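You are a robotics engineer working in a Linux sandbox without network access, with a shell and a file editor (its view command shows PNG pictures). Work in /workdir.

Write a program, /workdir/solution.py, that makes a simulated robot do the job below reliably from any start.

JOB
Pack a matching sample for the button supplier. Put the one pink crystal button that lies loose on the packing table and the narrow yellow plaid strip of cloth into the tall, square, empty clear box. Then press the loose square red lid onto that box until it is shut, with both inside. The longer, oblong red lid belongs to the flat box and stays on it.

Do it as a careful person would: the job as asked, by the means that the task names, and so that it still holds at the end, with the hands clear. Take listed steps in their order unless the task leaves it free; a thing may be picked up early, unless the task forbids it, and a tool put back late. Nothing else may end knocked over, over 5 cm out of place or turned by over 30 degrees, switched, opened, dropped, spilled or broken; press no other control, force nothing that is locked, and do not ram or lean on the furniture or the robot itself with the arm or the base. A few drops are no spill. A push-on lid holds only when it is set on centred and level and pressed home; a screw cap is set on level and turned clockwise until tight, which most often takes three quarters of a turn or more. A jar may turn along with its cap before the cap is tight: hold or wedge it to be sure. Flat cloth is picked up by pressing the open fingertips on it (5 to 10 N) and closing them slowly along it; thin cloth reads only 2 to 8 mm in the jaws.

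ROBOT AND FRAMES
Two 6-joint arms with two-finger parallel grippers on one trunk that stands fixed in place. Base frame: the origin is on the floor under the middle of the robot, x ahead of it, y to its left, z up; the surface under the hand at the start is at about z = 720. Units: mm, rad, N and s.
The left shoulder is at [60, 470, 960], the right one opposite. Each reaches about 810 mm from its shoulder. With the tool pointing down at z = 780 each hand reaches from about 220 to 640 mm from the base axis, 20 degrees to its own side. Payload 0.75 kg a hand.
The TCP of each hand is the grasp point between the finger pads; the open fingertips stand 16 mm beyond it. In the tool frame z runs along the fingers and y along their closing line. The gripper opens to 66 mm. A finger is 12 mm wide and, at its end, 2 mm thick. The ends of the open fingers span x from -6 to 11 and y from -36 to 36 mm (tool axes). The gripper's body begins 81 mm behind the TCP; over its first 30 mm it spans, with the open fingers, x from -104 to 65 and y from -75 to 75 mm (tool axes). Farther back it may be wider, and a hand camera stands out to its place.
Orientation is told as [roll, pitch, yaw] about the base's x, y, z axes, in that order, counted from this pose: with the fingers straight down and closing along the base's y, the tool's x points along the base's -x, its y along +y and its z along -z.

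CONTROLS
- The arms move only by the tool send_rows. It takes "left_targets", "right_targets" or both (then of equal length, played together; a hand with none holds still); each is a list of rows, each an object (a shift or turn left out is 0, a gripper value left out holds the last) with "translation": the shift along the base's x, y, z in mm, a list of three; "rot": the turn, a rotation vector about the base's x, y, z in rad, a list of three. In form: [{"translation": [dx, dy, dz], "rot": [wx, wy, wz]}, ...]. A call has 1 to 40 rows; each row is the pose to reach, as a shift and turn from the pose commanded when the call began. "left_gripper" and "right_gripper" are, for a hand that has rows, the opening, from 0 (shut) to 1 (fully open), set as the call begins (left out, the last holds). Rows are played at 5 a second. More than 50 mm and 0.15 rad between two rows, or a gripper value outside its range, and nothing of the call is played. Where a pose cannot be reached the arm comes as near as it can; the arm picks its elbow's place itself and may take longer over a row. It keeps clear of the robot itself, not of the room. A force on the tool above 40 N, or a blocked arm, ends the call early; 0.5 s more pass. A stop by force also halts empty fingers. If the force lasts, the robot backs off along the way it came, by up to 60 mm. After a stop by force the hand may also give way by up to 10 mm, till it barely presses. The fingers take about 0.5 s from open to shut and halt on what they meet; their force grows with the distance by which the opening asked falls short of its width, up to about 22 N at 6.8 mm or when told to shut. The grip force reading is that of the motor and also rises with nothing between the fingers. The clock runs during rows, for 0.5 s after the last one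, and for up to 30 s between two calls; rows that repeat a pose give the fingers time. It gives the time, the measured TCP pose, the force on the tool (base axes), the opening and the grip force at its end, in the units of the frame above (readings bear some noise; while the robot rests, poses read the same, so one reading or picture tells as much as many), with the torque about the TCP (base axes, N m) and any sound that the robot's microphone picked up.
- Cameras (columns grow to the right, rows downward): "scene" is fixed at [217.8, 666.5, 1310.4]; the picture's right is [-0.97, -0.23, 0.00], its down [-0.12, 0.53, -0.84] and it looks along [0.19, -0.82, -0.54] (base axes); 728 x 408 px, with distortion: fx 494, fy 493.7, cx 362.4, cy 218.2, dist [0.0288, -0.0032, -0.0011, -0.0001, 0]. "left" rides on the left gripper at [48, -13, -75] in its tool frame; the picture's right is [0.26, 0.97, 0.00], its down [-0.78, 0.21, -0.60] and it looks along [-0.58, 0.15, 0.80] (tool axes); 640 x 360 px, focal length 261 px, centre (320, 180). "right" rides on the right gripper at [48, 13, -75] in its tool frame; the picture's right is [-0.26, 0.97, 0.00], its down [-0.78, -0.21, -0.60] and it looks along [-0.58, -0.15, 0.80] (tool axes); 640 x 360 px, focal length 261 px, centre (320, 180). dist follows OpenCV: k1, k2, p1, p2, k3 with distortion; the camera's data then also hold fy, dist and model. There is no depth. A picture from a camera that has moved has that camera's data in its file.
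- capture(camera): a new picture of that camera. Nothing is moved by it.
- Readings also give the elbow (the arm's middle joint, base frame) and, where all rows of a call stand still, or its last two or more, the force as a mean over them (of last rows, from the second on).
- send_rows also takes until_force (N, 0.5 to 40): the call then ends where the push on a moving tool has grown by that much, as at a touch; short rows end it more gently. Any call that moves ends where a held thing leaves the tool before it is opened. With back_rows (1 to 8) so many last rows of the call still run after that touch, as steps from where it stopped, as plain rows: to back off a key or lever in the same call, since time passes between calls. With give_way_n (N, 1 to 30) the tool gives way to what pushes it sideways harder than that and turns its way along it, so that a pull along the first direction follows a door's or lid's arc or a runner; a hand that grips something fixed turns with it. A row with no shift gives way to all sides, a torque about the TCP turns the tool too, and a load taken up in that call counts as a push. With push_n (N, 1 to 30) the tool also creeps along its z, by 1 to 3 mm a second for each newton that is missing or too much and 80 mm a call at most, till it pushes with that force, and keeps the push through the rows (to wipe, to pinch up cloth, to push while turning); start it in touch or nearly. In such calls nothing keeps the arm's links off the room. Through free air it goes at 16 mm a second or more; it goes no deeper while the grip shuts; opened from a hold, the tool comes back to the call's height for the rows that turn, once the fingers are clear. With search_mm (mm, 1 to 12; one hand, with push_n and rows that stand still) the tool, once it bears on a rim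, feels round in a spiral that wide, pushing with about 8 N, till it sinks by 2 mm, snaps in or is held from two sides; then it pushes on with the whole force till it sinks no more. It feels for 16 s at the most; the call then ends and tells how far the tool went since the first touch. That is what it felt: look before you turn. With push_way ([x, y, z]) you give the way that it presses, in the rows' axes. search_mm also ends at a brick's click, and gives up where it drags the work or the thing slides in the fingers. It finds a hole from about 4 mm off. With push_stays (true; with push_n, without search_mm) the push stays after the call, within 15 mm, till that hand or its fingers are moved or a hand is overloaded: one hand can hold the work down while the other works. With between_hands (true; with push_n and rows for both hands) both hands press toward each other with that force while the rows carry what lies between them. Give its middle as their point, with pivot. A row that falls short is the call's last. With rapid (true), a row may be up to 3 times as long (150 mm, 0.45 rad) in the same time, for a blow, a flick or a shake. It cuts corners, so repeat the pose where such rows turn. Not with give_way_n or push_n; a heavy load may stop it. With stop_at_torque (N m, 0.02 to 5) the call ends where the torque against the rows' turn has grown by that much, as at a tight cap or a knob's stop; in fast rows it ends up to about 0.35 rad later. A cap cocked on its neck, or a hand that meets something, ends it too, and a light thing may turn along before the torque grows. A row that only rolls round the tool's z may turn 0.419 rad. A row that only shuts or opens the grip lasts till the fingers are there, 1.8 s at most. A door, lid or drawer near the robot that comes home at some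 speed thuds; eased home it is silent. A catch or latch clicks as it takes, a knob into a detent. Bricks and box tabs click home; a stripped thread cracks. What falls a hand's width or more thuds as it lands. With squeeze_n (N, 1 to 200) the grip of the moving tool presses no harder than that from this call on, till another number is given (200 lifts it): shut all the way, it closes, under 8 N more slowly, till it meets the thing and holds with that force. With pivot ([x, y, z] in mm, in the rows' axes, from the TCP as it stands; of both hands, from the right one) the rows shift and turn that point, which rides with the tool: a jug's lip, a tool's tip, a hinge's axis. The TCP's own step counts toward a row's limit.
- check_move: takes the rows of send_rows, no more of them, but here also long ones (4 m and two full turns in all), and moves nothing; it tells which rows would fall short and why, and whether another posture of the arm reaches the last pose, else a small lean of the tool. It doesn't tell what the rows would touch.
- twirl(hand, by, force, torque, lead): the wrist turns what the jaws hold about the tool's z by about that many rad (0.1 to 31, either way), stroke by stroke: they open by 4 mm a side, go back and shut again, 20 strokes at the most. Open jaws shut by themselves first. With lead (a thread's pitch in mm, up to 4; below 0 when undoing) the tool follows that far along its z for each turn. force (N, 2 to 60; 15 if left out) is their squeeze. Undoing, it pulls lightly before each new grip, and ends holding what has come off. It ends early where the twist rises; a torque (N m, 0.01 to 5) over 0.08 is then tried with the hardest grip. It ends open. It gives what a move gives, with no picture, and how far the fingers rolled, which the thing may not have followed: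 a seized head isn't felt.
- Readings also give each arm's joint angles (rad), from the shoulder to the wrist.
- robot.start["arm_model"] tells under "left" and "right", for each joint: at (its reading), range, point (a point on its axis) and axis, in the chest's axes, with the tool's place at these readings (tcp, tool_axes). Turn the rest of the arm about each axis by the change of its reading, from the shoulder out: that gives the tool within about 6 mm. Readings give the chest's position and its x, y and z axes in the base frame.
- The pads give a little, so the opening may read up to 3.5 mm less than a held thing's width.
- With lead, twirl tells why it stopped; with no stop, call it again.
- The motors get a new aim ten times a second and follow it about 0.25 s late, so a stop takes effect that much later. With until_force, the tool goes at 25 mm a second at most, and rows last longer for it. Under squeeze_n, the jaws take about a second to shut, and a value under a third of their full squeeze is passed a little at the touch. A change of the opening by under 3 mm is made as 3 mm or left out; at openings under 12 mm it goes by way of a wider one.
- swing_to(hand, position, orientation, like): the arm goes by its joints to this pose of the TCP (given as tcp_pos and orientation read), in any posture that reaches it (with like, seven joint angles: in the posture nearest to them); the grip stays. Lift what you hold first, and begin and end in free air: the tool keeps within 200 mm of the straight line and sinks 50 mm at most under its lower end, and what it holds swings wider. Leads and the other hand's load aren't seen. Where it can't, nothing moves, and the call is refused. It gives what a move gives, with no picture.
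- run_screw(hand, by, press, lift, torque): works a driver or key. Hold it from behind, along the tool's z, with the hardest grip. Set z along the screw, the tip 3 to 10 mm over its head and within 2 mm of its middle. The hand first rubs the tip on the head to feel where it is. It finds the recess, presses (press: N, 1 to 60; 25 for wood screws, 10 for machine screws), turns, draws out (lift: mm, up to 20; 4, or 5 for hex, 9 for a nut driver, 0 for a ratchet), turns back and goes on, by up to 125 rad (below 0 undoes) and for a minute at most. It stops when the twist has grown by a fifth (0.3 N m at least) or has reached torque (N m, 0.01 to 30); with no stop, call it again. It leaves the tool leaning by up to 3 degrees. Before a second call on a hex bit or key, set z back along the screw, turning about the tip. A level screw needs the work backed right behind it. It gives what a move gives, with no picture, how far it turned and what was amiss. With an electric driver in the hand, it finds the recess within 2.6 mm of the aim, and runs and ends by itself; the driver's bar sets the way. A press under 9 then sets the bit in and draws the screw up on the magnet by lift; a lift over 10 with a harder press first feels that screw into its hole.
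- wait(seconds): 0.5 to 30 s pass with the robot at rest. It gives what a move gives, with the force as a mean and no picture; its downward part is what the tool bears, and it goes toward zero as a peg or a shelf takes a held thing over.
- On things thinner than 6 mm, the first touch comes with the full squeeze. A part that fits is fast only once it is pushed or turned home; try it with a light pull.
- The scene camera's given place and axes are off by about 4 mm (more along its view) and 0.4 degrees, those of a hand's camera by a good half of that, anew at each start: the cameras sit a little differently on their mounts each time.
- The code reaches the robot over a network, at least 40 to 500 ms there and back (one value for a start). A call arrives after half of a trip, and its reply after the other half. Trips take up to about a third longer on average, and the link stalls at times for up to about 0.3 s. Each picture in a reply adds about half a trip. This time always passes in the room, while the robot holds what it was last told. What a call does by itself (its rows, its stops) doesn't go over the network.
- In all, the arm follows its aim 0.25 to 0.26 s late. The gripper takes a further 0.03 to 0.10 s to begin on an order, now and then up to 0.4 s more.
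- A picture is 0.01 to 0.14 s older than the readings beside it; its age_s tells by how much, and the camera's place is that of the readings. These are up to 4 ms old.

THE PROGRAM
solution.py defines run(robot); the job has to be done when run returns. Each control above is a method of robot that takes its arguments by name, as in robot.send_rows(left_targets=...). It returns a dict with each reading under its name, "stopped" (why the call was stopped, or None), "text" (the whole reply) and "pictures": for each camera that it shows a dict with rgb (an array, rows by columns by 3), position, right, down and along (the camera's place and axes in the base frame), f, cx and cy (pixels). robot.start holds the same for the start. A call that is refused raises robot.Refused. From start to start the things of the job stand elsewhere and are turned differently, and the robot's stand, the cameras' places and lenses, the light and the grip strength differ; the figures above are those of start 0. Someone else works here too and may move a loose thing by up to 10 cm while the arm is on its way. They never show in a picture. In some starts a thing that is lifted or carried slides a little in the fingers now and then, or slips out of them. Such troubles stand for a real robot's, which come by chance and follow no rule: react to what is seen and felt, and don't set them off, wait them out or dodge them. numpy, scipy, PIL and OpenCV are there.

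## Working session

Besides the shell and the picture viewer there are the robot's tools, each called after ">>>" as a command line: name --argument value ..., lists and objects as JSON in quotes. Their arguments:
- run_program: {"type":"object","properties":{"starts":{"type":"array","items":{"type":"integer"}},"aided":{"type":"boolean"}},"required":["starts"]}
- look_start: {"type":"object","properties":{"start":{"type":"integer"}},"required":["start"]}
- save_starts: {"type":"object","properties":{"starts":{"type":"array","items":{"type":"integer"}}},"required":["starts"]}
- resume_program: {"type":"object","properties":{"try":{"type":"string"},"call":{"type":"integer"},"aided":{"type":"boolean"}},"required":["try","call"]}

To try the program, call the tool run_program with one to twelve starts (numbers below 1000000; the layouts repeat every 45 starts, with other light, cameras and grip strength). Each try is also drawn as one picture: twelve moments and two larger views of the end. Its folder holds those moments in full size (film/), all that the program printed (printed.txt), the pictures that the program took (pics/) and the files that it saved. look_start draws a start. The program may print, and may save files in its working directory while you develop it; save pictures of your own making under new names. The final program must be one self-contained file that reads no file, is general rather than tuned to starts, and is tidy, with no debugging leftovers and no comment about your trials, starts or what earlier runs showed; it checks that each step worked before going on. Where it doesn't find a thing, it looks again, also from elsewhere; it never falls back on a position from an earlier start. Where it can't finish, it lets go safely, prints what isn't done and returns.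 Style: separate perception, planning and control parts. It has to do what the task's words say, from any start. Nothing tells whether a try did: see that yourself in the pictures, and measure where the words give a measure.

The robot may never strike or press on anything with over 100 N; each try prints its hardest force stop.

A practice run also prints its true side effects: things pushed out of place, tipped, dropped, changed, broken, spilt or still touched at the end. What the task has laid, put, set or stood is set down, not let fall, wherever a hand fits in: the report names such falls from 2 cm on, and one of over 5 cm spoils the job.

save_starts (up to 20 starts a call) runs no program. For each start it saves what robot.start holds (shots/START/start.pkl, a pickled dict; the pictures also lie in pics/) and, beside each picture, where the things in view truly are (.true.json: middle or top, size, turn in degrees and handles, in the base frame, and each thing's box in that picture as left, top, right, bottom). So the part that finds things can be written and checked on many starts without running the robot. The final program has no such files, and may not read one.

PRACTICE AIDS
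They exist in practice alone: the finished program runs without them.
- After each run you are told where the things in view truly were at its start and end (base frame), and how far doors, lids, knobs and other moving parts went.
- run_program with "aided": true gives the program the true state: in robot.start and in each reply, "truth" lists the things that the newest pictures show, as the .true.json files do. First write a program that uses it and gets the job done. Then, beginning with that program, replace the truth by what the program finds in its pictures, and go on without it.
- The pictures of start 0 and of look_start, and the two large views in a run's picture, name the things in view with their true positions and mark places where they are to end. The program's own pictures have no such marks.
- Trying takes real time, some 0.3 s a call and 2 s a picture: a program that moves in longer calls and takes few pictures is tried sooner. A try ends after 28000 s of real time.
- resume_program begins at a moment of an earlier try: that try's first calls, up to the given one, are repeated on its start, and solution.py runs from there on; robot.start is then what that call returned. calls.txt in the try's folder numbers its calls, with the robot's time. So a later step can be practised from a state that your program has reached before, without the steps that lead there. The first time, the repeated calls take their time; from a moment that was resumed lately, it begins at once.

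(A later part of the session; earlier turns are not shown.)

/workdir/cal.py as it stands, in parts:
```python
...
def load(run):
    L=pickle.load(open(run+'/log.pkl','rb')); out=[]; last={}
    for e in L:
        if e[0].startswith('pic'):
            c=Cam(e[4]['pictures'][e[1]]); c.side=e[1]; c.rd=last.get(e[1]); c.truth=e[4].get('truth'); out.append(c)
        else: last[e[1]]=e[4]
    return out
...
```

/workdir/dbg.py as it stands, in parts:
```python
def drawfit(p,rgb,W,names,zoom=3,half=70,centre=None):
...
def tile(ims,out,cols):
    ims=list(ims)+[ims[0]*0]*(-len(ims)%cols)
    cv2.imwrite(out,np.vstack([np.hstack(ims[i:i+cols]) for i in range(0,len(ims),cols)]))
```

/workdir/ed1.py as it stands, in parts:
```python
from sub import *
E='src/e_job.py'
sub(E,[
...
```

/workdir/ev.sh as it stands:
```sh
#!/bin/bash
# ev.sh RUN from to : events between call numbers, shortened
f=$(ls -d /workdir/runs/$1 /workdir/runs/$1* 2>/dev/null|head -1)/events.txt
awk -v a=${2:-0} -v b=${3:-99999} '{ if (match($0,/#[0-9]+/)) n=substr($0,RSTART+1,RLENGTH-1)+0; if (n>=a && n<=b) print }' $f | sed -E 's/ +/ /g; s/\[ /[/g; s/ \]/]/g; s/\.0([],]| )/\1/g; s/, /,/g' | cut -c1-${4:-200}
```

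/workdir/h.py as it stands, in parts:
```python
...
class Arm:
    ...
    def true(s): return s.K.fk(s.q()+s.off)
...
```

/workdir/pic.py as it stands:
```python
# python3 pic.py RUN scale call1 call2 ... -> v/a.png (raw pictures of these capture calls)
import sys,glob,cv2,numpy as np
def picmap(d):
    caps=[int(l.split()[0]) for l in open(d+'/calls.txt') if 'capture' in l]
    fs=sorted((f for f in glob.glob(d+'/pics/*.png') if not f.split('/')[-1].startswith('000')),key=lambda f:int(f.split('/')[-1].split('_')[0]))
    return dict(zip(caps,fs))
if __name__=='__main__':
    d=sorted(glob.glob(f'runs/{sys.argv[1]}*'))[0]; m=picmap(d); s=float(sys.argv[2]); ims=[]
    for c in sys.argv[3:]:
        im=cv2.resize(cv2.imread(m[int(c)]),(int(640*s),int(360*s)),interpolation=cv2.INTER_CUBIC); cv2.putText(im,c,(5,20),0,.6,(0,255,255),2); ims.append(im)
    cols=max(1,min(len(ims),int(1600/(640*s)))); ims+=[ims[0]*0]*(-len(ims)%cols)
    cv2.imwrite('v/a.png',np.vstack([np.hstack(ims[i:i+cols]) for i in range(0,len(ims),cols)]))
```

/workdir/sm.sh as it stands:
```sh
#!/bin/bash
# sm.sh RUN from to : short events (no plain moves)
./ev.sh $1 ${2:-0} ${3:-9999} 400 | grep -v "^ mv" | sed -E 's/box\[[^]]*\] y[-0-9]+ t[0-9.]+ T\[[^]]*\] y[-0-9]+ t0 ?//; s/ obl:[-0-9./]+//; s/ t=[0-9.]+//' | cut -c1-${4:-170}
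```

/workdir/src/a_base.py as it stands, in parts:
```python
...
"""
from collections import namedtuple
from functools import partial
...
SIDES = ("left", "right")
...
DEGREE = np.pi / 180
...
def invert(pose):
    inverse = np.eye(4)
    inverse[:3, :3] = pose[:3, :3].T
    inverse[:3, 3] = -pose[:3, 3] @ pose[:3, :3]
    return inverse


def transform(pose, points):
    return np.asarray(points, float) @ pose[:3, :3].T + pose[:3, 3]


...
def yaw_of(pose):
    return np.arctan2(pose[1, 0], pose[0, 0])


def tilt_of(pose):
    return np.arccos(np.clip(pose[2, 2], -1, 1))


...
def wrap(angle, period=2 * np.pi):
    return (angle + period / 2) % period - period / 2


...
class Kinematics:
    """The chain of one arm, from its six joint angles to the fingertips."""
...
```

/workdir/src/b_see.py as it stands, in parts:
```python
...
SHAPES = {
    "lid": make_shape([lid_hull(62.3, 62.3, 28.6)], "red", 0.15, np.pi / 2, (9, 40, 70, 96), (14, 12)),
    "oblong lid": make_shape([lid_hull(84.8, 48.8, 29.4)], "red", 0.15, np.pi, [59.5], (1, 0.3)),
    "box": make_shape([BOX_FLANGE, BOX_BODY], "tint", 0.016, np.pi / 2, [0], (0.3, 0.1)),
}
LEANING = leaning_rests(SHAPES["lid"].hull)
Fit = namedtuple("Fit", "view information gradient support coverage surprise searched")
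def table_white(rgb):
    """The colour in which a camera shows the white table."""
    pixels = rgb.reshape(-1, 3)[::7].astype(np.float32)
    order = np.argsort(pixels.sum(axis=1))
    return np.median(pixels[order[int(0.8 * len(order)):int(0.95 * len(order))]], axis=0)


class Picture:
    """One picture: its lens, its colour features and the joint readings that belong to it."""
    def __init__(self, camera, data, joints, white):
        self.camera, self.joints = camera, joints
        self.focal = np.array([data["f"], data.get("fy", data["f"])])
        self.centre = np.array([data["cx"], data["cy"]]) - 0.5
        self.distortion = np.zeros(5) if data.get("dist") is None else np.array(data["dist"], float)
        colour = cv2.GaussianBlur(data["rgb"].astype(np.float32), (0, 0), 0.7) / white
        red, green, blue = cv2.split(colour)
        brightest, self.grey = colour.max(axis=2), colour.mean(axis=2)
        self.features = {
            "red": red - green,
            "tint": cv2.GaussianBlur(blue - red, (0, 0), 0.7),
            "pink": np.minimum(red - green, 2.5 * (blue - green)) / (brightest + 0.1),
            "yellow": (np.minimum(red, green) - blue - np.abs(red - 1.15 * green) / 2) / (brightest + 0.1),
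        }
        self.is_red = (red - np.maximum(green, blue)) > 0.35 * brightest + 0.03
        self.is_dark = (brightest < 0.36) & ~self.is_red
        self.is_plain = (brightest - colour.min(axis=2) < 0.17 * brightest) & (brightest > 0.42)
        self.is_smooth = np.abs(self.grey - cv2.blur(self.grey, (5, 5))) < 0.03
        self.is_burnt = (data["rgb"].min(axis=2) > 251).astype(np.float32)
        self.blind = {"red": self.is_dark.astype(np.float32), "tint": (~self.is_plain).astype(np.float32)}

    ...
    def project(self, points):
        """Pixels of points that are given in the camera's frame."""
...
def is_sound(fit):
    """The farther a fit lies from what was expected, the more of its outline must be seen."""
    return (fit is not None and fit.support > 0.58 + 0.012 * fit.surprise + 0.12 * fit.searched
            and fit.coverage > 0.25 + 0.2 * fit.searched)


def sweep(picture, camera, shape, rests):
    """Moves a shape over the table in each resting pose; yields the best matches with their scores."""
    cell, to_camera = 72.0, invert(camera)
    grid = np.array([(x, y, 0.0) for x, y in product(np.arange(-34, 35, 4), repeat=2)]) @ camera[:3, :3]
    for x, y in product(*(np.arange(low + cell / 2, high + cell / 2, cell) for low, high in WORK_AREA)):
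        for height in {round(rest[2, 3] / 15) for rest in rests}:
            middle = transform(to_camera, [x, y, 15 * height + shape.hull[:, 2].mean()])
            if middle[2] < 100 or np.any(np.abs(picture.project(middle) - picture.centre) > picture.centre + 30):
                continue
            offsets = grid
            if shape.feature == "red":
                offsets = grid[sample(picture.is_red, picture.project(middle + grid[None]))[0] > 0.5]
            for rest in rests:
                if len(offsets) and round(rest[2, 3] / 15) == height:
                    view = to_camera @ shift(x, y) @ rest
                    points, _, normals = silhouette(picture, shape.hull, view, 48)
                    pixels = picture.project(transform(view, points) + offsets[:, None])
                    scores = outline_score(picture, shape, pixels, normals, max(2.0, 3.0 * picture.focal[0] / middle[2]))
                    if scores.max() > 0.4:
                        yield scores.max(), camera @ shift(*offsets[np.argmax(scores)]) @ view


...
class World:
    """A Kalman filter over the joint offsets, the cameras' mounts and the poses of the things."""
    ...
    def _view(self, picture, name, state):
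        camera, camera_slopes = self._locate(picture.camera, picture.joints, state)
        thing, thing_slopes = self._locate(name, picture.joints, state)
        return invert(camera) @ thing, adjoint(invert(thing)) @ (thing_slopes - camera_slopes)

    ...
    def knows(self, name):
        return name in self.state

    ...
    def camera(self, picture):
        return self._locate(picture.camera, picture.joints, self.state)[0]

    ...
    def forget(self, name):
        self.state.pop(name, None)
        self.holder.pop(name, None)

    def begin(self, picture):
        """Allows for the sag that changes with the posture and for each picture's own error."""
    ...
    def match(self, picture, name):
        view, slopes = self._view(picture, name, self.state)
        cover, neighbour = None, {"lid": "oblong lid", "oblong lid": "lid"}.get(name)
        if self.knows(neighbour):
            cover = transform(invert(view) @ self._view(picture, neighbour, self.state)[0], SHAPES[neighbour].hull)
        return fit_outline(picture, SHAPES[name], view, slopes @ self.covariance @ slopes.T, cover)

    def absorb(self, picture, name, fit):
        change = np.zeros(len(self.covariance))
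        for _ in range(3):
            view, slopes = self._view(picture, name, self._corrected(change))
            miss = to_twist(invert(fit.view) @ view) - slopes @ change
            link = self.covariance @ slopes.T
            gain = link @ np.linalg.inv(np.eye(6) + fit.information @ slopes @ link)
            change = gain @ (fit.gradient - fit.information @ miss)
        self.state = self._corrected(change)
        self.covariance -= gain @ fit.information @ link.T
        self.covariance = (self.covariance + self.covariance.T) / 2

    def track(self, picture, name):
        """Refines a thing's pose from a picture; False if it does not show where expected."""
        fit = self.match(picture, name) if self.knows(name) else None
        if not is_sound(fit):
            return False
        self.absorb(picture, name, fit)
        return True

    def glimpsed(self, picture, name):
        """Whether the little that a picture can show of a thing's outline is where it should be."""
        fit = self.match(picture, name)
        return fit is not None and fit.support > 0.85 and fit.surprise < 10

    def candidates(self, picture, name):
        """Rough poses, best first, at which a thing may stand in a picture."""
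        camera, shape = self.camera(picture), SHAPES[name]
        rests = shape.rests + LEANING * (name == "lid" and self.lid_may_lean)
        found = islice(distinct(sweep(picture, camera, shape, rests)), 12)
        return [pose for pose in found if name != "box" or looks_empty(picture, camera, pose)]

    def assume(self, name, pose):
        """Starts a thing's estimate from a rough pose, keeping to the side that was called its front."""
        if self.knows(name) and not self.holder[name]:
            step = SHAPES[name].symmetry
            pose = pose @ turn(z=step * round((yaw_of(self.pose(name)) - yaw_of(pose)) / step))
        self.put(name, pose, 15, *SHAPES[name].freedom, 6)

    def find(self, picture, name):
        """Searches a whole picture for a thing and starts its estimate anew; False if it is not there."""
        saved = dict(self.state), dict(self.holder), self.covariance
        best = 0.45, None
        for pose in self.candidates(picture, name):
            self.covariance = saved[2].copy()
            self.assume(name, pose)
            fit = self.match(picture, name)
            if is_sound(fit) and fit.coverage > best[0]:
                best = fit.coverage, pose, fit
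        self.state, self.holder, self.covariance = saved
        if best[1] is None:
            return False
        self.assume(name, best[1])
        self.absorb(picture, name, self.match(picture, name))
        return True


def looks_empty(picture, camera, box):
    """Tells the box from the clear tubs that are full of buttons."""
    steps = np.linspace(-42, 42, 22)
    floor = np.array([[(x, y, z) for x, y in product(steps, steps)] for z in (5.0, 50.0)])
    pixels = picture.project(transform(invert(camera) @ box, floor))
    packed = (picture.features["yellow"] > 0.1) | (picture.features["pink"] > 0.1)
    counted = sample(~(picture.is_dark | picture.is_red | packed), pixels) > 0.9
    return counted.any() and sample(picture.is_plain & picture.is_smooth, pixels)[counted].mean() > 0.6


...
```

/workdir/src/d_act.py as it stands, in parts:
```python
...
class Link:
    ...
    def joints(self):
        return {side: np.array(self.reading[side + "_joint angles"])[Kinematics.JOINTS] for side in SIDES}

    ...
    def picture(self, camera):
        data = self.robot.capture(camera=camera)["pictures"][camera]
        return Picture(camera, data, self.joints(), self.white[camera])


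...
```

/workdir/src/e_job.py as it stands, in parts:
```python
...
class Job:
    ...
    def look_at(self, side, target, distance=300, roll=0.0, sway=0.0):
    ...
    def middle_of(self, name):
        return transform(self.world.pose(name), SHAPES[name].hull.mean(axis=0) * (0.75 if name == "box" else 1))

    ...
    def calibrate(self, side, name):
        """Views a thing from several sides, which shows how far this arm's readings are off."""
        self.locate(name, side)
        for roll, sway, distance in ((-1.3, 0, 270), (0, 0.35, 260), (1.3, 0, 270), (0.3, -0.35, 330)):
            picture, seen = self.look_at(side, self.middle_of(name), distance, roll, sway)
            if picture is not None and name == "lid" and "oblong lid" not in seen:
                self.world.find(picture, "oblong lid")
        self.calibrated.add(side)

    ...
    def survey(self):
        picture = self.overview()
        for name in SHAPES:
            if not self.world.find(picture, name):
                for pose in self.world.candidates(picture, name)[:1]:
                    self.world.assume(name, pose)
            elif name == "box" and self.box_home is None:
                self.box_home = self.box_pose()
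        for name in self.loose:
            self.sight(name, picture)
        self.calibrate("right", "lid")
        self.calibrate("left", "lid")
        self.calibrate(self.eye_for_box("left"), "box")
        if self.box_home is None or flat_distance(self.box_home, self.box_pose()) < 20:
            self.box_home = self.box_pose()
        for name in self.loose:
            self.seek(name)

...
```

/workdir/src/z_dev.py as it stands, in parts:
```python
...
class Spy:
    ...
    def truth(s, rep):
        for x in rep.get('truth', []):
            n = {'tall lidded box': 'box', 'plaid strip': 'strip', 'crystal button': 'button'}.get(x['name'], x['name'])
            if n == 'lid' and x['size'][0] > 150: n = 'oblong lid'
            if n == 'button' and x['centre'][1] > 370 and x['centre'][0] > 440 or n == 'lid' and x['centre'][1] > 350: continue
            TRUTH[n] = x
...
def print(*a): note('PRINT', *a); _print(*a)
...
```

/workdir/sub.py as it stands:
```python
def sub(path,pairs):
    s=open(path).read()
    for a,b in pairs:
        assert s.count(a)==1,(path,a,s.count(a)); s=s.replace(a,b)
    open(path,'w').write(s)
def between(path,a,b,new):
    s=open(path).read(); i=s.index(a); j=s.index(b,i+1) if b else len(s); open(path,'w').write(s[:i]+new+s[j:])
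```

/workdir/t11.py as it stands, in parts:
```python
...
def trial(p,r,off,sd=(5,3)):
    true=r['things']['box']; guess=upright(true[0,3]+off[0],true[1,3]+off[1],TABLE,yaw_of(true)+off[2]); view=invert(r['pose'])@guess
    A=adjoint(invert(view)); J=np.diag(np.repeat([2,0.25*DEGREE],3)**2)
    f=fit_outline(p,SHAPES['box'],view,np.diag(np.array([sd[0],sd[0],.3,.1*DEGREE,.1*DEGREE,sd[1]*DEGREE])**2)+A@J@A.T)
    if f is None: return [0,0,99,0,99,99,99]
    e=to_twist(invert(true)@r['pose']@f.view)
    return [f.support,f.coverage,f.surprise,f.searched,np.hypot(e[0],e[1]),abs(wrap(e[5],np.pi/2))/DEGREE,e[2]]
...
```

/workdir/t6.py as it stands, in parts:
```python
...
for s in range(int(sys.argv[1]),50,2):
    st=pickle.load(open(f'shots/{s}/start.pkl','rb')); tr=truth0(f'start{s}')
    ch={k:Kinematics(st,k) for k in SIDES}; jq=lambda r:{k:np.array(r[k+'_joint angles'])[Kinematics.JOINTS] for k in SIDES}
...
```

```bash
cd /workdir && ./sm.sh 031_start12 0 130 200 | grep -v "grip" | sed -n '1,75p' | cut -c1-190; python3 rp.py 031_start12 5 129 131 277 >/dev/null
```

```text
== survey #0
 find lid scene True lid:0.37/0.26/1 lid:- lid:0.67/0.56/0 lid:0.39/0.31/2 lid:0.96/0.67/1 lid:0.96/0.67/1 [513.6 -117.5 783.4]
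 find oblong lid scene True obl:0.58/0.38/1 obl:0.53/0.43/4 obl:0.87/0.73/6 obl:0.87/0.73/6 [482.8 -147.5 779.5]
 find box scene True box:0.86/0.74/0 box:0.39/0.29/1 box:0.86/0.74/0 [483.4 62.1 720.]
 sight button scene [236.9 170.2 722.6] [230,176,723]
 sight strip scene [478.7 240.8 721.] [476,247,721]
== calibrate #3 right lid
 see #5 right lid:1.00/0.28/9 box:1.00/0.42/0
 find lid right True lid:1.00/0.29/0 lid:- lid:0.90/0.26/0 lid:- lid:0.91/0.91/3 lid:0.91/0.91/3 [537.3 -106.7 721.7]
== confirm_lid #5 right
 see #7 right lid:0.76/0.65/3 box:1.00/0.25/0 lid[544.9 -110.6 725.9] y-9 t21.9 T[447,-130,791] y-90 t7
 see #9 right lid:0.62/0.56/15 box:0.96/0.59/0 
 see #11 right lid:0.67/0.61/5 box:0.97/0.29/1 lid[550.9 -112.2 723.6] y-9 t21.1 T[447,-130,791] y-90 t7
 find oblong lid right False 
 see #13 right lid:0.59/0.46/12 box:0.94/0.51/3 
 find oblong lid right False 
 see #15 right lid:0.77/0.75/1 box:1.00/0.45/3 lid[546.8 -113.7 725.9] y-9 t21.8 T[447,-130,791] y-90 t7
 find oblong lid right False 
 see #17 right lid:0.44/0.32/11 box:1.00/0.40/1 
 find oblong lid right False 
== calibrate #17 left lid
 see #20 left lid:0.64/0.28/22 box:1.00/0.21/0
 find lid left True lid:- lid:0.94/0.37/6 lid:- lid:- lid:- lid:0.75/0.45/1 [447.2 -176.5 731.3]
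== confirm_lid #20 left
 see #22 left lid:0.65/0.46/10 box:-
 see #24 left lid:0.73/0.73/24 box:1.00/0.48/1 
 see #26 left box:1.00/0.53/1 obl:0.25/0.08/5 
 find lid left True lid:0.41/0.25/1 lid:0.25/0.20/0 lid:0.88/0.88/1 lid:0.91/0.79/2 lid:0.90/0.90/5 lid:0.91/0.91/1 [527.9 -144.5 760.]
== confirm_lid #26 left
 see #28 left lid:0.84/0.84/0 box:- lid[528.9 -145.5 759.1] y-77 t17.1 T[447,-130,791] y-90 t7
 see #30 left lid:0.60/0.49/0 box:1.00/0.25/1 lid[528.7 -145.7 759.] y-77 t17.2 T[447,-130,791] y-90 t7
 see #32 left lid:0.58/0.48/1 box:-
 find oblong lid left False obl:0.58/0.28/2 
 see #34 left lid:0.41/0.34/5 box:-
 find oblong lid left False obl:0.57/0.26/10 
 see #36 left lid:0.88/0.88/0 box:0.95/0.20/3 lid[529.2 -146. 758.6] y-77 t16.9 T[447,-130,791] y-90 t7
 find oblong lid left False 
 see #38 left lid:0.74/0.74/1 box:1.00/0.56/2 lid[529.2 -146.8 759.4] y-77 t16.5 T[447,-130,791] y-90 t7
 find oblong lid left False obl:0.83/0.33/1 
== calibrate #38 left box
 see #40 left lid:0.59/0.59/1 box:1.00/1.00/1 
 see #42 left lid:0.34/0.27/4 box:1.00/1.00/1 lid[526.8 -144.4 760.1] y-77 t17 T[447,-130,791] y-90 t7
 see #44 left lid:0.64/0.55/5 box:0.25/0.25/6 lid[526. -143.9 760.6] y-77 t16.8 T[447,-130,791] y-90 t7
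 see #46 left lid:0.67/0.57/1 box:0.50/0.50/6 lid[526.1 -144. 761.] y-77 t16.5 T[447,-130,791] y-90 t7
 see #48 left lid:0.93/0.60/3 box:1.00/1.00/0 lid[526. -143.9 760.6] y-77 t16.4 T[447,-130,791] y-90 t7
 see #50 left lid:0.44/0.39/2 box:0.89/0.60/4 
 sight button left [234. 171. 722.6] [230,176,723]
 see #52 left lid:- box:0.95/0.36/1 
 sight strip left [475.5 239.9 721.] [476,247,721]
== pack #52 button
 see #54 left lid:0.45/0.39/3 box:0.94/0.64/0 lid[525.8 -143.8 760.2] y-78 t16.9 T[447,-130,791] y-90 t7
 sight button left [233.9 172.5 722.6] [230,176,723]
== pick #54 button
== position_box #54 left
== slide_box #54
 see #56 left lid:0.63/0.63/1 box:0.99/0.99/4 lid[525.9 -144. 760.1] y-78 t16.7 T[447,-130,791] y-90 t7
 see #58 left lid:- box:-
 see #60 left box:- lid:0.59/0.59/0 lid[525.9 -144. 760.3] y-78 t16.5 T[447,-130,791] y-90 t7
 find box left True box:0.99/0.70/1 box:0.99/0.70/1 [435.1 95.5 720.]
PRINT Trying again: the box is no longer where it was.
== recover #60
== pack #60 button
 see #62 left lid:0.45/0.35/5 box:0.93/0.62/0 
 sight button left [234.3 173.1 722.6] [230,176,723]
== pick #62 button
== position_box #62 left
 see #65 left lid:- box:-
== deposit #77
 see #79 right lid:0.45/0.23/1 box:0.99/0.99/1 
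 see #81 right lid:0.45/0.23/1 box:1.00/1.00/0 
 see #89 right lid:0.45/0.21/0 box:1.00/1.00/0 
 see #92 left lid:0.78/0.64/3 box:0.95/0.95/9 lid[525.5 -145.2 761.] y-78 t16.4 T[447,-130,791] y-90 t7
 sight button left [439.6 97.7 722.6] [434,98,727]
== pack #92 strip
 see #94 left lid:- box:0.92/0.44/1 
```

View /workdir/v/rp.png

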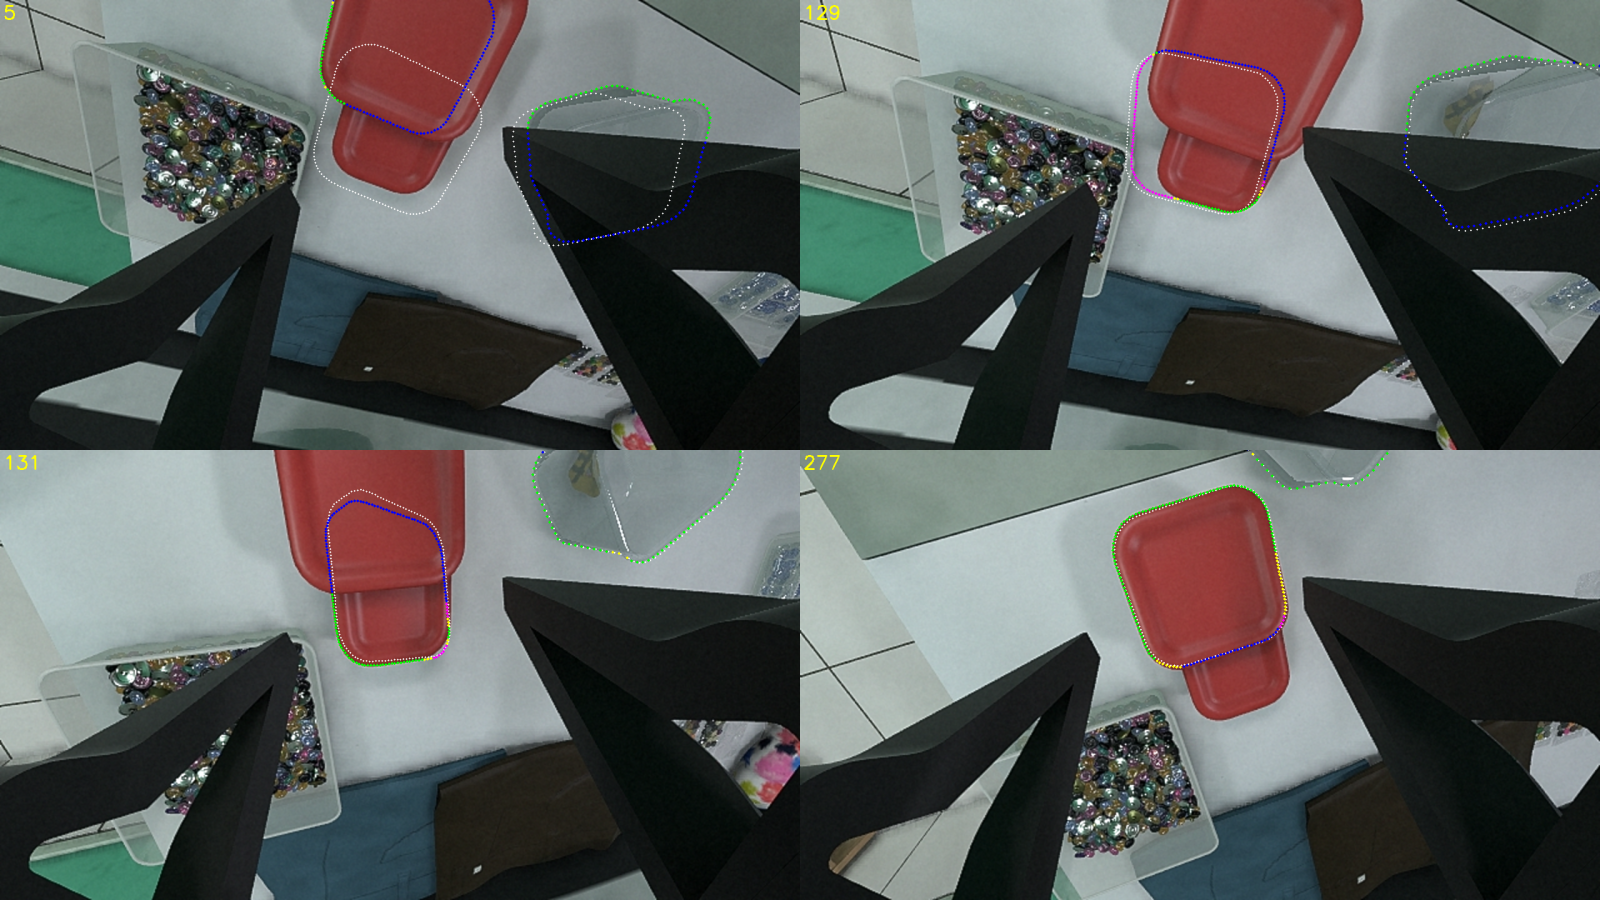

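```bash
cd /workdir && cat ds.py mkset.py t20.py dbg.py | cut -c1-260; ls shots | wc -l; ls set set2 | head -50 | tr '\n' ' '; python3 - <<'EOF'
import cv2
from pic import picmap
PM=picmap('runs/031_start12'); im=cv2.imread(PM[3]); cv2.imwrite('v/a.png',cv2.resize(im[60:260,200:560],None,fx=3,fy=3,interpolation=cv2.INTER_CUBIC))
EOF
```

```text
import pickle,glob,sys,time
exec(open('src/a_base.py').read()); exec(open('src/b_see.py').read())
np.set_printoptions(suppress=True,precision=2,linewidth=200)
SET=[r for f in sorted(glob.glob('set/*.pkl')) for r in pickle.load(open(f,'rb'))]
_W={}
def rgb_of(r): return cv2.imread(r['path'])[...,::-1].copy()
def white_of(r):
    k=(r['run'],r['camera'])
    if k not in _W: _W[k]=table_white(cv2.imread(f"runs/{r['run']}/pics/000_{r['camera']}.png")[...,::-1])
    return _W[k]
def pic_of(r): return Picture(r['camera'],{**r['data'],'rgb':rgb_of(r)},r['joints'],white_of(r))
def tile(ims,out,cols):
    ims=list(ims)+[ims[0]*0]*(-len(ims)%cols)
    cv2.imwrite(out,np.vstack([np.hstack(ims[i:i+cols]) for i in range(0,len(ims),cols)]))
def box_px(r,p=None):
    p=p or pic_of(r); return p.project(transform(invert(r['pose'])@r['things']['box'],SHAPES['box'].hull))
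def crop(r,im,size=300,pad=1.35):
    px=box_px(r); c=(px.max(0)+px.min(0))/2; h=(px.max(0)-px.min(0)).max()/2*pad; s=size/(2*h)
    M=np.array([[s,0,size/2-s*c[0]],[0,s,size/2-s*c[1]]]); return cv2.warpAffine(im,M,(size,size),flags=cv2.INTER_CUBIC),M
def box_views():
    out=[]
    for r in SET:
        if r['camera']=='scene' or 'box' not in r['things'] or 'box' not in r['fresh']: continue
        lid=r['things'].get('lid')
        if lid is not None and flat_distance(lid,r['things']['box'])<30 and lid[2,3]<820: continue
        c=transform(invert(r['pose']),r['things']['box'][:3,3]+[0,0,50]); u=c[:2]/c[2]*r['data']['f']
        if c[2]>80 and abs(u[0])<290 and -150<u[1]<150: out.append(r)
    return out
def draw(r,p,view,name='box',size=300,lab=''):
    im,M=crop(r,rgb_of(r)[...,::-1],size); im=np.ascontiguousarray(im)
    pts,px,n=outline(p,SHAPES[name],view,None); tol=max(1.3,0.8*p.focal[0]/np.linalg.norm(view[:3,3])); fo,hi,d=find_edges(p,SHAPES[name],px,n,int(np.ceil(2*max(1,tol/1.5))))
    for q,a,b,c in zip(px@M[:,:2].T+M[:,2],fo,hi,d):
        col=(255,0,0) if b else (0,255,0) if a and abs(c)<tol else (0,255,255) if a else (255,0,255)
        if abs(q).max()<2000: cv2.circle(im,tuple(int(v) for v in q),1,col,-1)
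    cv2.putText(im,f"{r['run'][9:]} {r['call']} {r['camera'][0]} {lab}",(3,14),0,.45,(0,160,255),2); return im
# replays the truth-seeded runs and stores, for every picture, the camera pose and the true poses
import sys,pickle,os,glob,copy
run_dir=os.path.abspath(sys.argv[1])
log=pickle.load(open(run_dir+'/log.pkl','rb'))
exec(open(run_dir+'/solution.py').read())
from pic import picmap
PM=picmap(run_dir)
def fat(rep,i):
    rep=dict(rep); rep['pictures']={k:{**v,'rgb':cv2.imread(PM[i] if i else f'{run_dir}/pics/000_{k}.png')[...,::-1].copy()} for k,v in rep.get('pictures',{}).items()}; return rep
class Done(BaseException): pass
class Fake:
    class Refused(Exception): pass
    def __init__(s): s.i=0; s.start=fat(log[0][2],0)
    def nxt(s,kind):
        s.i+=1
        if s.i>=len(log): raise Done()
        if log[s.i][0]!=kind: _print('DIVERGED at',s.i); raise Done()
        s.last=fat(log[s.i][2],s.i); return s.last
    def send_rows(s,**k): return s.nxt('send')
    def capture(s,**k): return s.nxt('cap')
F=Fake(); OUT=[]
def rec(j,p):
    w=j.world
    OUT.append(dict(run=os.path.basename(run_dir),call=F.i,path=PM[F.i],camera=p.camera,data={k:v for k,v in F.last['pictures'][p.camera].items() if k!='rgb'},joints=p.joints,pose=w.camera(p),
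      truth=copy.deepcopy(TRUTH),fresh=set(x["name"] for x in F.last.get("truth",[])),things={n:w._locate(n,p.joints,w.state)[0] for n in SHAPES if w.knows(n)},held=j.held and (j.held[0],j.held[1].name),shut=j.shut,packed=set(j.packed),state=dict(w.state),hand
wrap_method(Job,'observe',lambda j,r,c:rec(j,r[0])); wrap_method(Job,'overview',lambda j,r:rec(j,r))
os.makedirs('/tmp/rp',exist_ok=True); os.chdir('/tmp/rp')
try: run(F)
except Done: pass
os.chdir('/workdir'); os.makedirs('set',exist_ok=True); pickle.dump(OUT,open('set/'+os.path.basename(run_dir)+'.pkl','wb')); _print(run_dir,len(OUT),len(PM))
# offline test of the 6-DOF lid search on recorded pictures
import pickle,glob,sys,time,copy
exec(open('ds.py').read().replace("set/*.pkl",sys.argv[1]))
def world_of(r):
    w=World.__new__(World); L=pickle.load(open(f"runs/{r['run']}/log.pkl",'rb'))[0][2]
    w.chains={s:Kinematics(L,s) for s in SIDES}; w.state=dict(r['state']); w.holder={}; w.covariance=np.zeros((6*len(w.BLOCKS),)*2); w.last_joints=r['joints']; w.lid_may_lean=True
    for s in SIDES: w._reset(s+' joints',np.ones(6)*0.1*DEGREE)
    w._reset('jitter',np.repeat([1.0,0.15*DEGREE],3)); w._reset('oblong lid',[1,1,1,.003,.003,.01]); w.forget('lid'); return w
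if __name__=='__main__':
  lo,hi=int(sys.argv[2]),int(sys.argv[3]); ims=[]
  for r in SET:
    if not lo<=r['call']<=hi: continue
    w=world_of(r); p=pic_of(r); t=time.process_time(); ok=w.find(p,'lid'); t=time.process_time()-t; T=r['truth']['lid']
    s=f"{r['run']} {r['call']} {r['camera'][0]} {t:.1f}s T{T['centre']} t{T['tilt']}"
    if ok:
        q=w.pose('lid'); f=w.match(p,'lid'); s+=f" err {np.round(q[:3,3]-T['centre'])} t{tilt_of(q)/DEGREE:.0f} dir {np.arctan2(q[1,2],q[0,2])/DEGREE:.0f} sup {f.support:.2f} cov {f.coverage:.2f}"
    print(s)
def drawfit(p,rgb,W,names,zoom=3,half=70,centre=None):
    im=cv2.resize(np.ascontiguousarray(rgb[...,::-1]),None,fx=zoom,fy=zoom,interpolation=cv2.INTER_CUBIC); cs=[]
    for nm in names:
        if not W.knows(nm): continue
        f=W.match(p,nm); view=f.view if f is not None else W._view(p,nm,W.state)[0]
        if view[2,3]<40: continue
        prior=W._view(p,nm,W.state)[0]
        for q in outline(p,SHAPES[nm],prior,None)[1]:
            if abs(q).max()<2000: cv2.circle(im,tuple(int(v) for v in (q+.5)*zoom),1,(255,255,255),-1)
        pts,px,n=outline(p,SHAPES[nm],view,None); tol=max(0.9,0.8*p.focal[0]/np.linalg.norm(view[:3,3])); fo,hi,d=find_edges(p,SHAPES[nm],px,n,int(np.ceil(2*max(1,tol/1.5))))
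        cs.append(px.mean(0))
        for q,a,b,c in zip(px,fo,hi,d):
            col=(255,0,0) if b else (0,255,0) if a and abs(c)<tol else (0,255,255) if a else (255,0,255)
            if abs(q).max()<2000: cv2.circle(im,tuple(int(v) for v in (q+.5)*zoom),2,col,-1)
    if half is None: return im
    c=np.clip(cs[0] if centre is None else centre,half,np.array(rgb.shape[1::-1])-half).astype(int)
    return im[(c[1]-half)*zoom:(c[1]+half)*zoom,(c[0]-half)*zoom:(c[0]+half)*zoom]
def tile(ims,out,cols):
    ims=list(ims)+[ims[0]*0]*(-len(ims)%cols)
    cv2.imwrite(out,np.vstack([np.hstack(ims[i:i+cols]) for i in range(0,len(ims),cols)]))
50
set: 022_start0.pkl 022_start1.pkl 022_start11.pkl 022_start37.pkl 023_start16.pkl 023_start29.pkl 023_start30.pkl 023_start38.pkl 023_start39.pkl 023_start41.pkl 023_start43.pkl 023_start6.pkl  set2: 025_start7.pkl 
```

View /workdir/v/a.png

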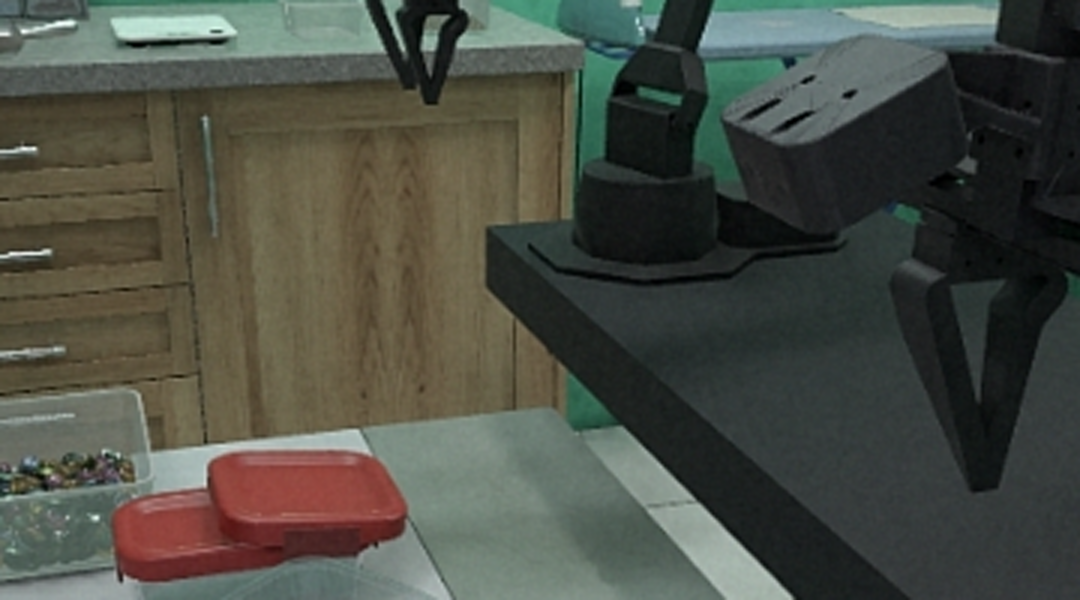

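```bash
cd /workdir && cat > ed2.py <<'EOF'
from sub import *
B='src/b_see.py'
sub(B,[
("""        self.is_plain = (""","""        self.red_patches = cv2.connectedComponents(self.is_red.astype(np.uint8))[1]
        self.is_plain = ("""),
('''def sweep(picture''','''def footprint(picture, name, view):
    """The pixels that a lid covers, given its pose in the camera."""
    corners = np.clip(picture.project(transform(view, SHAPES[name].hull)), -3000, 3000)
    mask = np.zeros(picture.grey.shape, np.uint8)
    if view[2, 3] > 40:
        cv2.fillConvexPoly(mask, cv2.convexHull(np.round(corners * 8).astype(np.int32)), 1, shift=3)
    return mask > 0


def red_areas(picture, covered):
    """How much red a footprint covers, how much else it covers, and how much adjoining red it leaves bare."""
    patches = picture.red_patches[covered & ~picture.is_dark]
    red = np.count_nonzero(patches)
    adjoining = np.bincount(picture.red_patches.ravel())[np.unique(patches[patches > 0])].sum()
    return red, len(patches) - red, adjoining - red


def sweep(picture'''),
("""        self.covariance -= gain @ fit.information @ link.T
        self.covariance = (self.covariance + self.covariance.T) / 2
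""","""        covariance = self.covariance - gain @ fit.information @ link.T
        self.covariance = (covariance + covariance.T) / 2
"""),
('''        cover, neighbour = None, {"lid": "oblong lid", "oblong lid": "lid"}.get(name)
        if self.knows(neighbour):
''','''        cover, neighbour = None, dict(zip(LIDS, LIDS[::-1])).get(name)
        if self.knows(neighbour):
'''),
('LEANING = ','LIDS = ("lid", "oblong lid")\nLEANING = '),
])
between(B,'    def track(self, picture, name):','    def glimpsed','''    def bare_red(self, picture):
        """The share of the red at the lids that their estimates do not account for."""
        covered = [footprint(picture, name, self._view(picture, name, self.state)[0]) for name in LIDS if self.knows(name)]
        red, _, bare = red_areas(picture, np.any(covered, axis=0))
        return bare / max(red + bare, 1)

    def track(self, picture, name, coverage=0.0):
        """Refines a thing's pose from a picture; False if it does not show where expected."""
        fit = self.match(picture, name) if self.knows(name) else None
        if not is_sound(fit) or fit.coverage < coverage:
            return False
        before = self.state, self.covariance
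        self.absorb(picture, name, fit)
        if name in LIDS and not self.holder.get("lid") and self.bare_red(picture) > 0.14:
            self.state, self.covariance = before
            return False
        return True

''')
between(B,'    def find(self, picture, name):','def looks_empty','''    def _copy(self):
        world = copy.copy(self)
        world.state, world.holder, world.covariance = dict(self.state), dict(self.holder), self.covariance.copy()
        return world

    def _trials(self, picture, name):
        """Rough poses at which a thing may stand, each with the fit that it leads to."""
        for pose in self.candidates(picture, name):
            world = self._copy()
            for lid in LIDS:
                world.forget(lid)
            world.assume(name, pose)
            fit = world.match(picture, name)
            if fit is not None:
                yield pose, fit

    def _box_guesses(self, picture):
        trials = sorted(self._trials(picture, "box"), key=lambda trial: -trial[1].coverage)
        return [{"box": pose} for pose, fit in trials if is_sound(fit)]

    def _lid_guesses(self, picture):
        """Both lids are sought together, as either can hide or mimic the other: the pair must fill the red."""
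        lids, oblongs = ([({name: pose}, footprint(picture, name, fit.view)) for pose, fit in self._trials(picture, name)
                          if name != "lid" or is_sound(fit)] for name in LIDS)
        known = self.knows("oblong lid") and footprint(picture, "oblong lid", self._view(picture, "oblong lid", self.state)[0])
        guesses = []
        for (lid, covered), (oblong, also_covered) in product(lids, [({}, known), *oblongs]):
            red, other, bare = red_areas(picture, covered | also_covered)
            guesses.append((red * (0.96 if oblong else 1) - other - bare, {**lid, **oblong}))
        return [guess for _, guess in sorted(guesses, key=lambda guess: -guess[0])]

    def find(self, picture, name):
        """Searches a whole picture for the lid or the box and starts its estimate anew; False if it is not there."""
        for guess in (self._lid_guesses if name == "lid" else self._box_guesses)(picture)[:3]:
            world = self._copy()
            for thing, pose in guess.items():
                world.assume(thing, pose)
            if world.track(picture, name, coverage=0.45):
                if "oblong lid" in guess:
                    world.track(picture, "oblong lid")
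                self.state, self.holder, self.covariance = world.state, world.holder, world.covariance
                return True
        return False


''')
sub('src/a_base.py',[("from collections import","import copy\nfrom collections import")])
sub('src/e_job.py',[("""        for name in SHAPES:
            if not self.world.find(picture, name):""","""        for name in ("lid", "box"):
            if not self.world.find(picture, name):"""),
("""            picture, seen = self.look_at(side, self.middle_of(name), distance, roll, sway)
            if picture is not None and name == "lid" and "oblong lid" not in seen:
                self.world.find(picture, "oblong lid")
""","""            self.look_at(side, self.middle_of(name), distance, roll, sway)
"""),
])
EOF
python3 ed2.py; cat > t30.py <<'EOF'
# scene-level find on all saved starts
import pickle,glob,sys,time,json,os
exec(open('src/a_base.py').read()); exec(open('src/b_see.py').read())
np.set_printoptions(suppress=True,precision=0,linewidth=200)
def truth(f):
    T={}; d=json.load(open(f)); d=d['things'] if isinstance(d,dict) and 'things' in d else d
    for x in d:
        n={'tall lidded box':'box'}.get(x['name'],x['name'])
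        if n=='lid' and x['size'][0]>150: n='oblong lid'
        if n in SHAPES and x['centre'][1]<350: T[n]=x
    return T
for d in sorted(glob.glob('shots/*'),key=lambda s:int(s.split('/')[1]))[int(sys.argv[1])::int(sys.argv[2])]:
    S=pickle.load(open(d+'/start.pkl','rb')); ch={s:Kinematics(S,s) for s in SIDES}; J={s:np.array(S[s+'_joint angles'])[Kinematics.JOINTS] for s in SIDES}
    w=World(S,ch,J); p=Picture('scene',S['pictures']['scene'],J,table_white(S['pictures']['scene']['rgb'])); w.begin(p); t=time.process_time()
    ok=w.find(p,'lid'); t=time.process_time()-t; T=truth(glob.glob(d+'/pics/*scene.true.json')[0]); s=f'{d[6:]} {ok} {t:.1f}s'
    bad=not ok
    for n in LIDS:
        if w.knows(n) and n in T:
            e=w.pose(n)[:3,3]-T[n]['centre']; s+=f' {n[:3]} {e} y{wrap(yaw_of(w.pose(n))-T[n]["yaw"]*DEGREE,SHAPES[n].symmetry)/DEGREE:.0f}'; bad|=np.abs(e).max()>22
    if ok: s+=f' bare {w.bare_red(p):.2f}'
    if bad or len(sys.argv)>3: print(s)
EOF
python3 t30.py 0 2 v > /tmp/a.txt & python3 t30.py 1 2 v > /tmp/b.txt; wait; cat /tmp/a.txt /tmp/b.txt | sort -n
```

```text
0 True 0.8s lid [ 3. 38. 26.] y1 obl [13. -1.  1.] y-1 bare 0.00
1 True 0.6s lid [ 14. -17. -55.] y-1 obl [-2.  1.  0.] y-0 bare 0.01
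2 True 0.6s lid [-16. -19. -51.] y-1 obl [ 1. -4.  1.] y-1 bare 0.01
3 True 0.5s lid [-11. -12. -58.] y-2 obl [-27.   0.   1.] y-1 bare 0.01
4 True 0.6s lid [ 20.  -9. -33.] y-0 obl [-8.  4.  1.] y1 bare 0.05
5 True 0.6s lid [-2. -4. -3.] y0 obl [ 0. -2.  1.] y-0 bare 0.00
6 True 0.6s lid [ -8.  -8. -29.] y-2 obl [-4. -0.  0.] y-1 bare 0.01
7 True 0.6s lid [ -6.  -2. -16.] y-1 obl [-8.  2.  0.] y0 bare 0.01
8 True 0.6s lid [13. -2. 12.] y-6 obl [ 9. -6.  1.] y0 bare 0.01
9 True 0.6s lid [-1.  1. 16.] y-0 obl [ 0. -5.  1.] y2 bare 0.00
10 True 0.7s lid [-2.  0. -5.] y1 obl [-7.  3.  0.] y-0 bare 0.01
11 True 0.6s lid [ 7.  4. 21.] y-2 obl [-0. -5.  0.] y-0 bare 0.00
12 True 0.7s lid [67. 13. -8.] y-1 obl [-42. -36.   1.] y-75 bare 0.03
13 True 0.6s lid [-16.  -7. -36.] y-1 obl [-6.  2.  0.] y-0 bare 0.01
14 True 0.7s lid [-13.  -3. -47.] y-0 obl [-1. 11.  0.] y0 bare 0.01
15 True 0.6s lid [-9. -4. 22.] y-2 obl [ -5. -11.   1.] y1 bare 0.00
16 True 0.6s lid [ 20. -12. -63.] y0 obl [-7.  8.  1.] y0 bare 0.01
17 False 1.0s
18 True 0.6s lid [ -7.  -6. -48.] y-1 obl [8. 7. 1.] y-1 bare 0.01
19 False 0.6s
20 True 0.6s lid [-16.  -2. -42.] y-2 obl [-4.  7.  1.] y-0 bare 0.01
21 True 0.7s lid [  5. -22. -52.] y-1 obl [16.  1.  0.] y1 bare 0.02
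22 True 0.7s lid [  8. -23. -62.] y-1 obl [-10.  -2.   1.] y-0 bare 0.01
23 True 0.6s lid [-10. -17. -54.] y-1 obl [-3. -1.  0.] y-0 bare 0.01
24 True 0.7s lid [ -9. -16. -45.] y1 obl [7. 0. 0.] y0 bare 0.01
25 True 0.8s lid [ -7. -20. -59.] y-1 obl [-5. -2.  1.] y0 bare 0.01
26 True 0.6s lid [-1. -5. -6.] y0 obl [ 1. -4.  0.] y1 bare 0.00
27 False 0.4s
28 False 1.0s
29 True 0.6s lid [ 10.  -8. -25.] y1 obl [4. 2. 1.] y0 bare 0.00
30 False 0.5s
31 True 0.6s lid [  1.   3. -42.] y-1 obl [4. 5. 0.] y0 bare 0.02
32 True 0.7s lid [ -8. -11. -11.] y-0 obl [-6. -5.  0.] y-0 bare 0.00
33 True 0.7s lid [ -6.   1. -54.] y0 obl [1. 1. 0.] y-0 bare 0.02
34 True 0.6s lid [ 67.  12. -34.] y1 obl [-21.  -3.   1.] y1 bare 0.10
35 True 0.6s lid [ 10.   1. -12.] y-1 obl [10.  2.  0.] y-0 bare 0.00
36 True 0.6s lid [ -7. -10. -55.] y1 obl [ 0. -4.  0.] y-1 bare 0.02
37 True 0.6s lid [-13. -21. -56.] y-2 obl [-1. -1.  0.] y-0 bare 0.01
38 True 0.8s lid [ 26.   7. -15.] y-1 obl [-12.  -6.   1.] y15 bare 0.14
39 False 0.3s
40 False 0.7s
41 True 0.7s lid [-12. -21. -60.] y0 obl [ 1. -3.  1.] y-1 bare 0.02
42 True 0.5s lid [ -4.   2. -12.] y-0 obl [-5.  4.  0.] y0 bare 0.00
43 True 0.5s lid [-17.  11. -32.] y5 obl [-26.   0.   1.] y-7 bare 0.05
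44 True 0.6s lid [ -6.  -0. -21.] y-1 obl [-4.  2.  1.] y-1 bare 0.00
45 True 0.7s lid [-2.  6. -1.] y-1 obl [-5.  4.  0.] y-0 bare 0.00
46 True 0.7s lid [  3.   3. -11.] y-0 obl [5. 6. 1.] y-0 bare 0.00
47 True 0.6s lid [-1.  7. 10.] y-0 obl [-0.  5.  0.] y-0 bare 0.00
48 False 0.5s
49 False 0.4s
```

```bash
cd /workdir && python3 - <<'EOF'
from sub import *
B='src/b_see.py'
between(B,'    def _lid_guesses(self, picture):','    def find(self','''    def _lid_guesses(self, picture):
        """Both lids are sought together, as either can hide or mimic the other: the pair must fill the red."""
        lids, oblongs = ([({name: pose}, footprint(picture, name, fit.view), fit.coverage)
                          for pose, fit in self._trials(picture, name) if is_sound(fit) or name != "lid"] for name in LIDS)
        if self.knows("oblong lid"):
            oblongs.append(({}, footprint(picture, "oblong lid", self._view(picture, "oblong lid", self.state)[0]), 1.0))
        guesses = []
        for (lid, covered, edges), (oblong, also_covered, more_edges) in product(lids, [*oblongs, ({}, False, 0.0)]):
            red, other, bare = red_areas(picture, covered | also_covered)
            guesses.append(((red - other / 2 - bare) * (1 + 0.6 * edges + 0.1 * more_edges), {**lid, **oblong}))
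        return [guess for _, guess in sorted(guesses, key=lambda guess: -guess[0])]

''')
EOF
python3 t30.py 0 2 > /tmp/a.txt & python3 t30.py 1 2 > /tmp/b.txt; wait; cat /tmp/a.txt /tmp/b.txt | sort -n
sed -i "s/lambda j,r,c:rec(j,r\[0\])/lambda j,r,c,**k:rec(j,r[0])/; s#os.makedirs('set',exist_ok=True); pickle.dump(OUT,open('set/'+#D=(sys.argv[2:] or ['set'])[0]; os.makedirs(D,exist_ok=True); pickle.dump(OUT,open(D+'/'+#" mkset.py
ls runs | grep -E "^0(2[5-9]|3[01])" | tr '\n' ' '
```

```text
1 True 0.5s lid [  7. -10. -30.] y-1 obl [-2.  1.  0.] y-0 bare 0.00
2 True 0.5s lid [-16. -19. -51.] y-1 obl [ 1. -4.  1.] y-1 bare 0.01
3 True 0.4s lid [-11. -12. -58.] y-2 obl [-27.   0.   1.] y-1 bare 0.01
4 True 0.6s lid [ 20.  -9. -33.] y-0 obl [-8.  4.  1.] y1 bare 0.05
10 True 0.6s lid [-4.  2. -2.] y-0 obl [ 20. -34.   0.] y75 bare 0.01
12 True 0.7s lid [67. 13. -8.] y-1 obl [-42. -36.   1.] y-75 bare 0.03
13 True 0.5s lid [-16.  -7. -36.] y-1 obl [-6.  2.  0.] y-0 bare 0.01
14 True 0.6s lid [-13.  -3. -47.] y-0 obl [-1. 11.  0.] y0 bare 0.01
16 True 0.4s lid [ 12.  -3. -32.] y-1 obl [-20.   8.   1.] y0 bare 0.02
17 False 0.8s
18 True 0.5s lid [ -7.  -6. -48.] y-1 obl [8. 7. 1.] y-1 bare 0.01
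19 False 0.4s
22 True 0.6s lid [  8. -23. -62.] y-1 obl [-10.  -2.   1.] y-0 bare 0.01
23 True 0.5s lid [-10. -17. -54.] y-1 obl [-3. -1.  0.] y-0 bare 0.01
24 True 0.5s lid [ -9. -16. -45.] y1 obl [7. 0. 0.] y0 bare 0.01
25 True 0.6s lid [ 13. -15. -38.] y-4 obl [ 5. -1.  1.] y0 bare 0.03
27 False 0.4s
28 False 0.9s
30 False 0.4s
31 True 0.6s lid [  1.   3. -42.] y-1 obl [4. 5. 0.] y0 bare 0.02
33 True 0.6s lid [ -6.   1. -54.] y0 obl [1. 1. 0.] y-0 bare 0.02
36 True 0.6s lid [ -7. -10. -55.] y1 obl [ 0. -4.  0.] y-1 bare 0.02
39 False 0.3s
40 False 0.8s
41 True 0.6s lid [-12. -21. -60.] y0 obl [ 1. -3.  1.] y-1 bare 0.02
43 True 0.6s lid [-17.  11. -32.] y5 obl [-26.   0.   1.] y-7 bare 0.05
48 False 0.5s
49 False 0.4s
025_start11 025_start2 025_start30 025_start39 025_start7 026_start13 027_start13 028_start13 029_start3 029_start4 029_start5 029_start8 030_start10 030_start3 030_start4 030_start9 031_start10 031_start12 031_start14 031_start15 031_start17 031_start20 
```

```bash
cd /workdir && cat > t31.py <<'EOF'
import sys; sys.argv=[sys.argv[0],'0','1000']+sys.argv[1:]
exec(open('t30.py').read().split('for d in sorted')[0]); exec(open('dbg.py').read()); ims=[]
for k in sys.argv[3:]:
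    d='shots/'+k
    S=pickle.load(open(d+'/start.pkl','rb')); ch={s:Kinematics(S,s) for s in SIDES}; J={s:np.array(S[s+'_joint angles'])[Kinematics.JOINTS] for s in SIDES}
    w=World(S,ch,J); rgb=S['pictures']['scene']['rgb']; p=Picture('scene',S['pictures']['scene'],J,table_white(rgb)); w.begin(p); T=truth(glob.glob(d+'/pics/*scene.true.json')[0])
    w.find(p,'lid'); c=p.project(transform(invert(w.camera(p)),T['lid']['centre']))
    im=drawfit(p,rgb,w,LIDS,zoom=3,half=66,centre=c); ims.append(np.ascontiguousarray(im)); cv2.putText(ims[-1],k,(3,20),0,.7,(0,255,255),2)
    if w.knows('lid'): print(k,w.pose('lid')[:3,3],tilt_of(w.pose('lid'))/DEGREE,T['lid']['centre'])
tile(ims,'v/a.png',4)
EOF
python3 t31.py 2 3 22 41 17 19 27 28
```

```text
2 [ 381. -149.  740.] 7.315950344387671 [397.0, -130.0, 791.0]
3 [ 386. -192.  733.] 5.8034959816805625 [397.0, -180.0, 791.0]
22 [ 405. -103.  729.] 2.5600863241138865 [397.0, -80.0, 791.0]
41 [ 435. -151.  731.] 5.044990344533256 [447.0, -130.0, 791.0]
```

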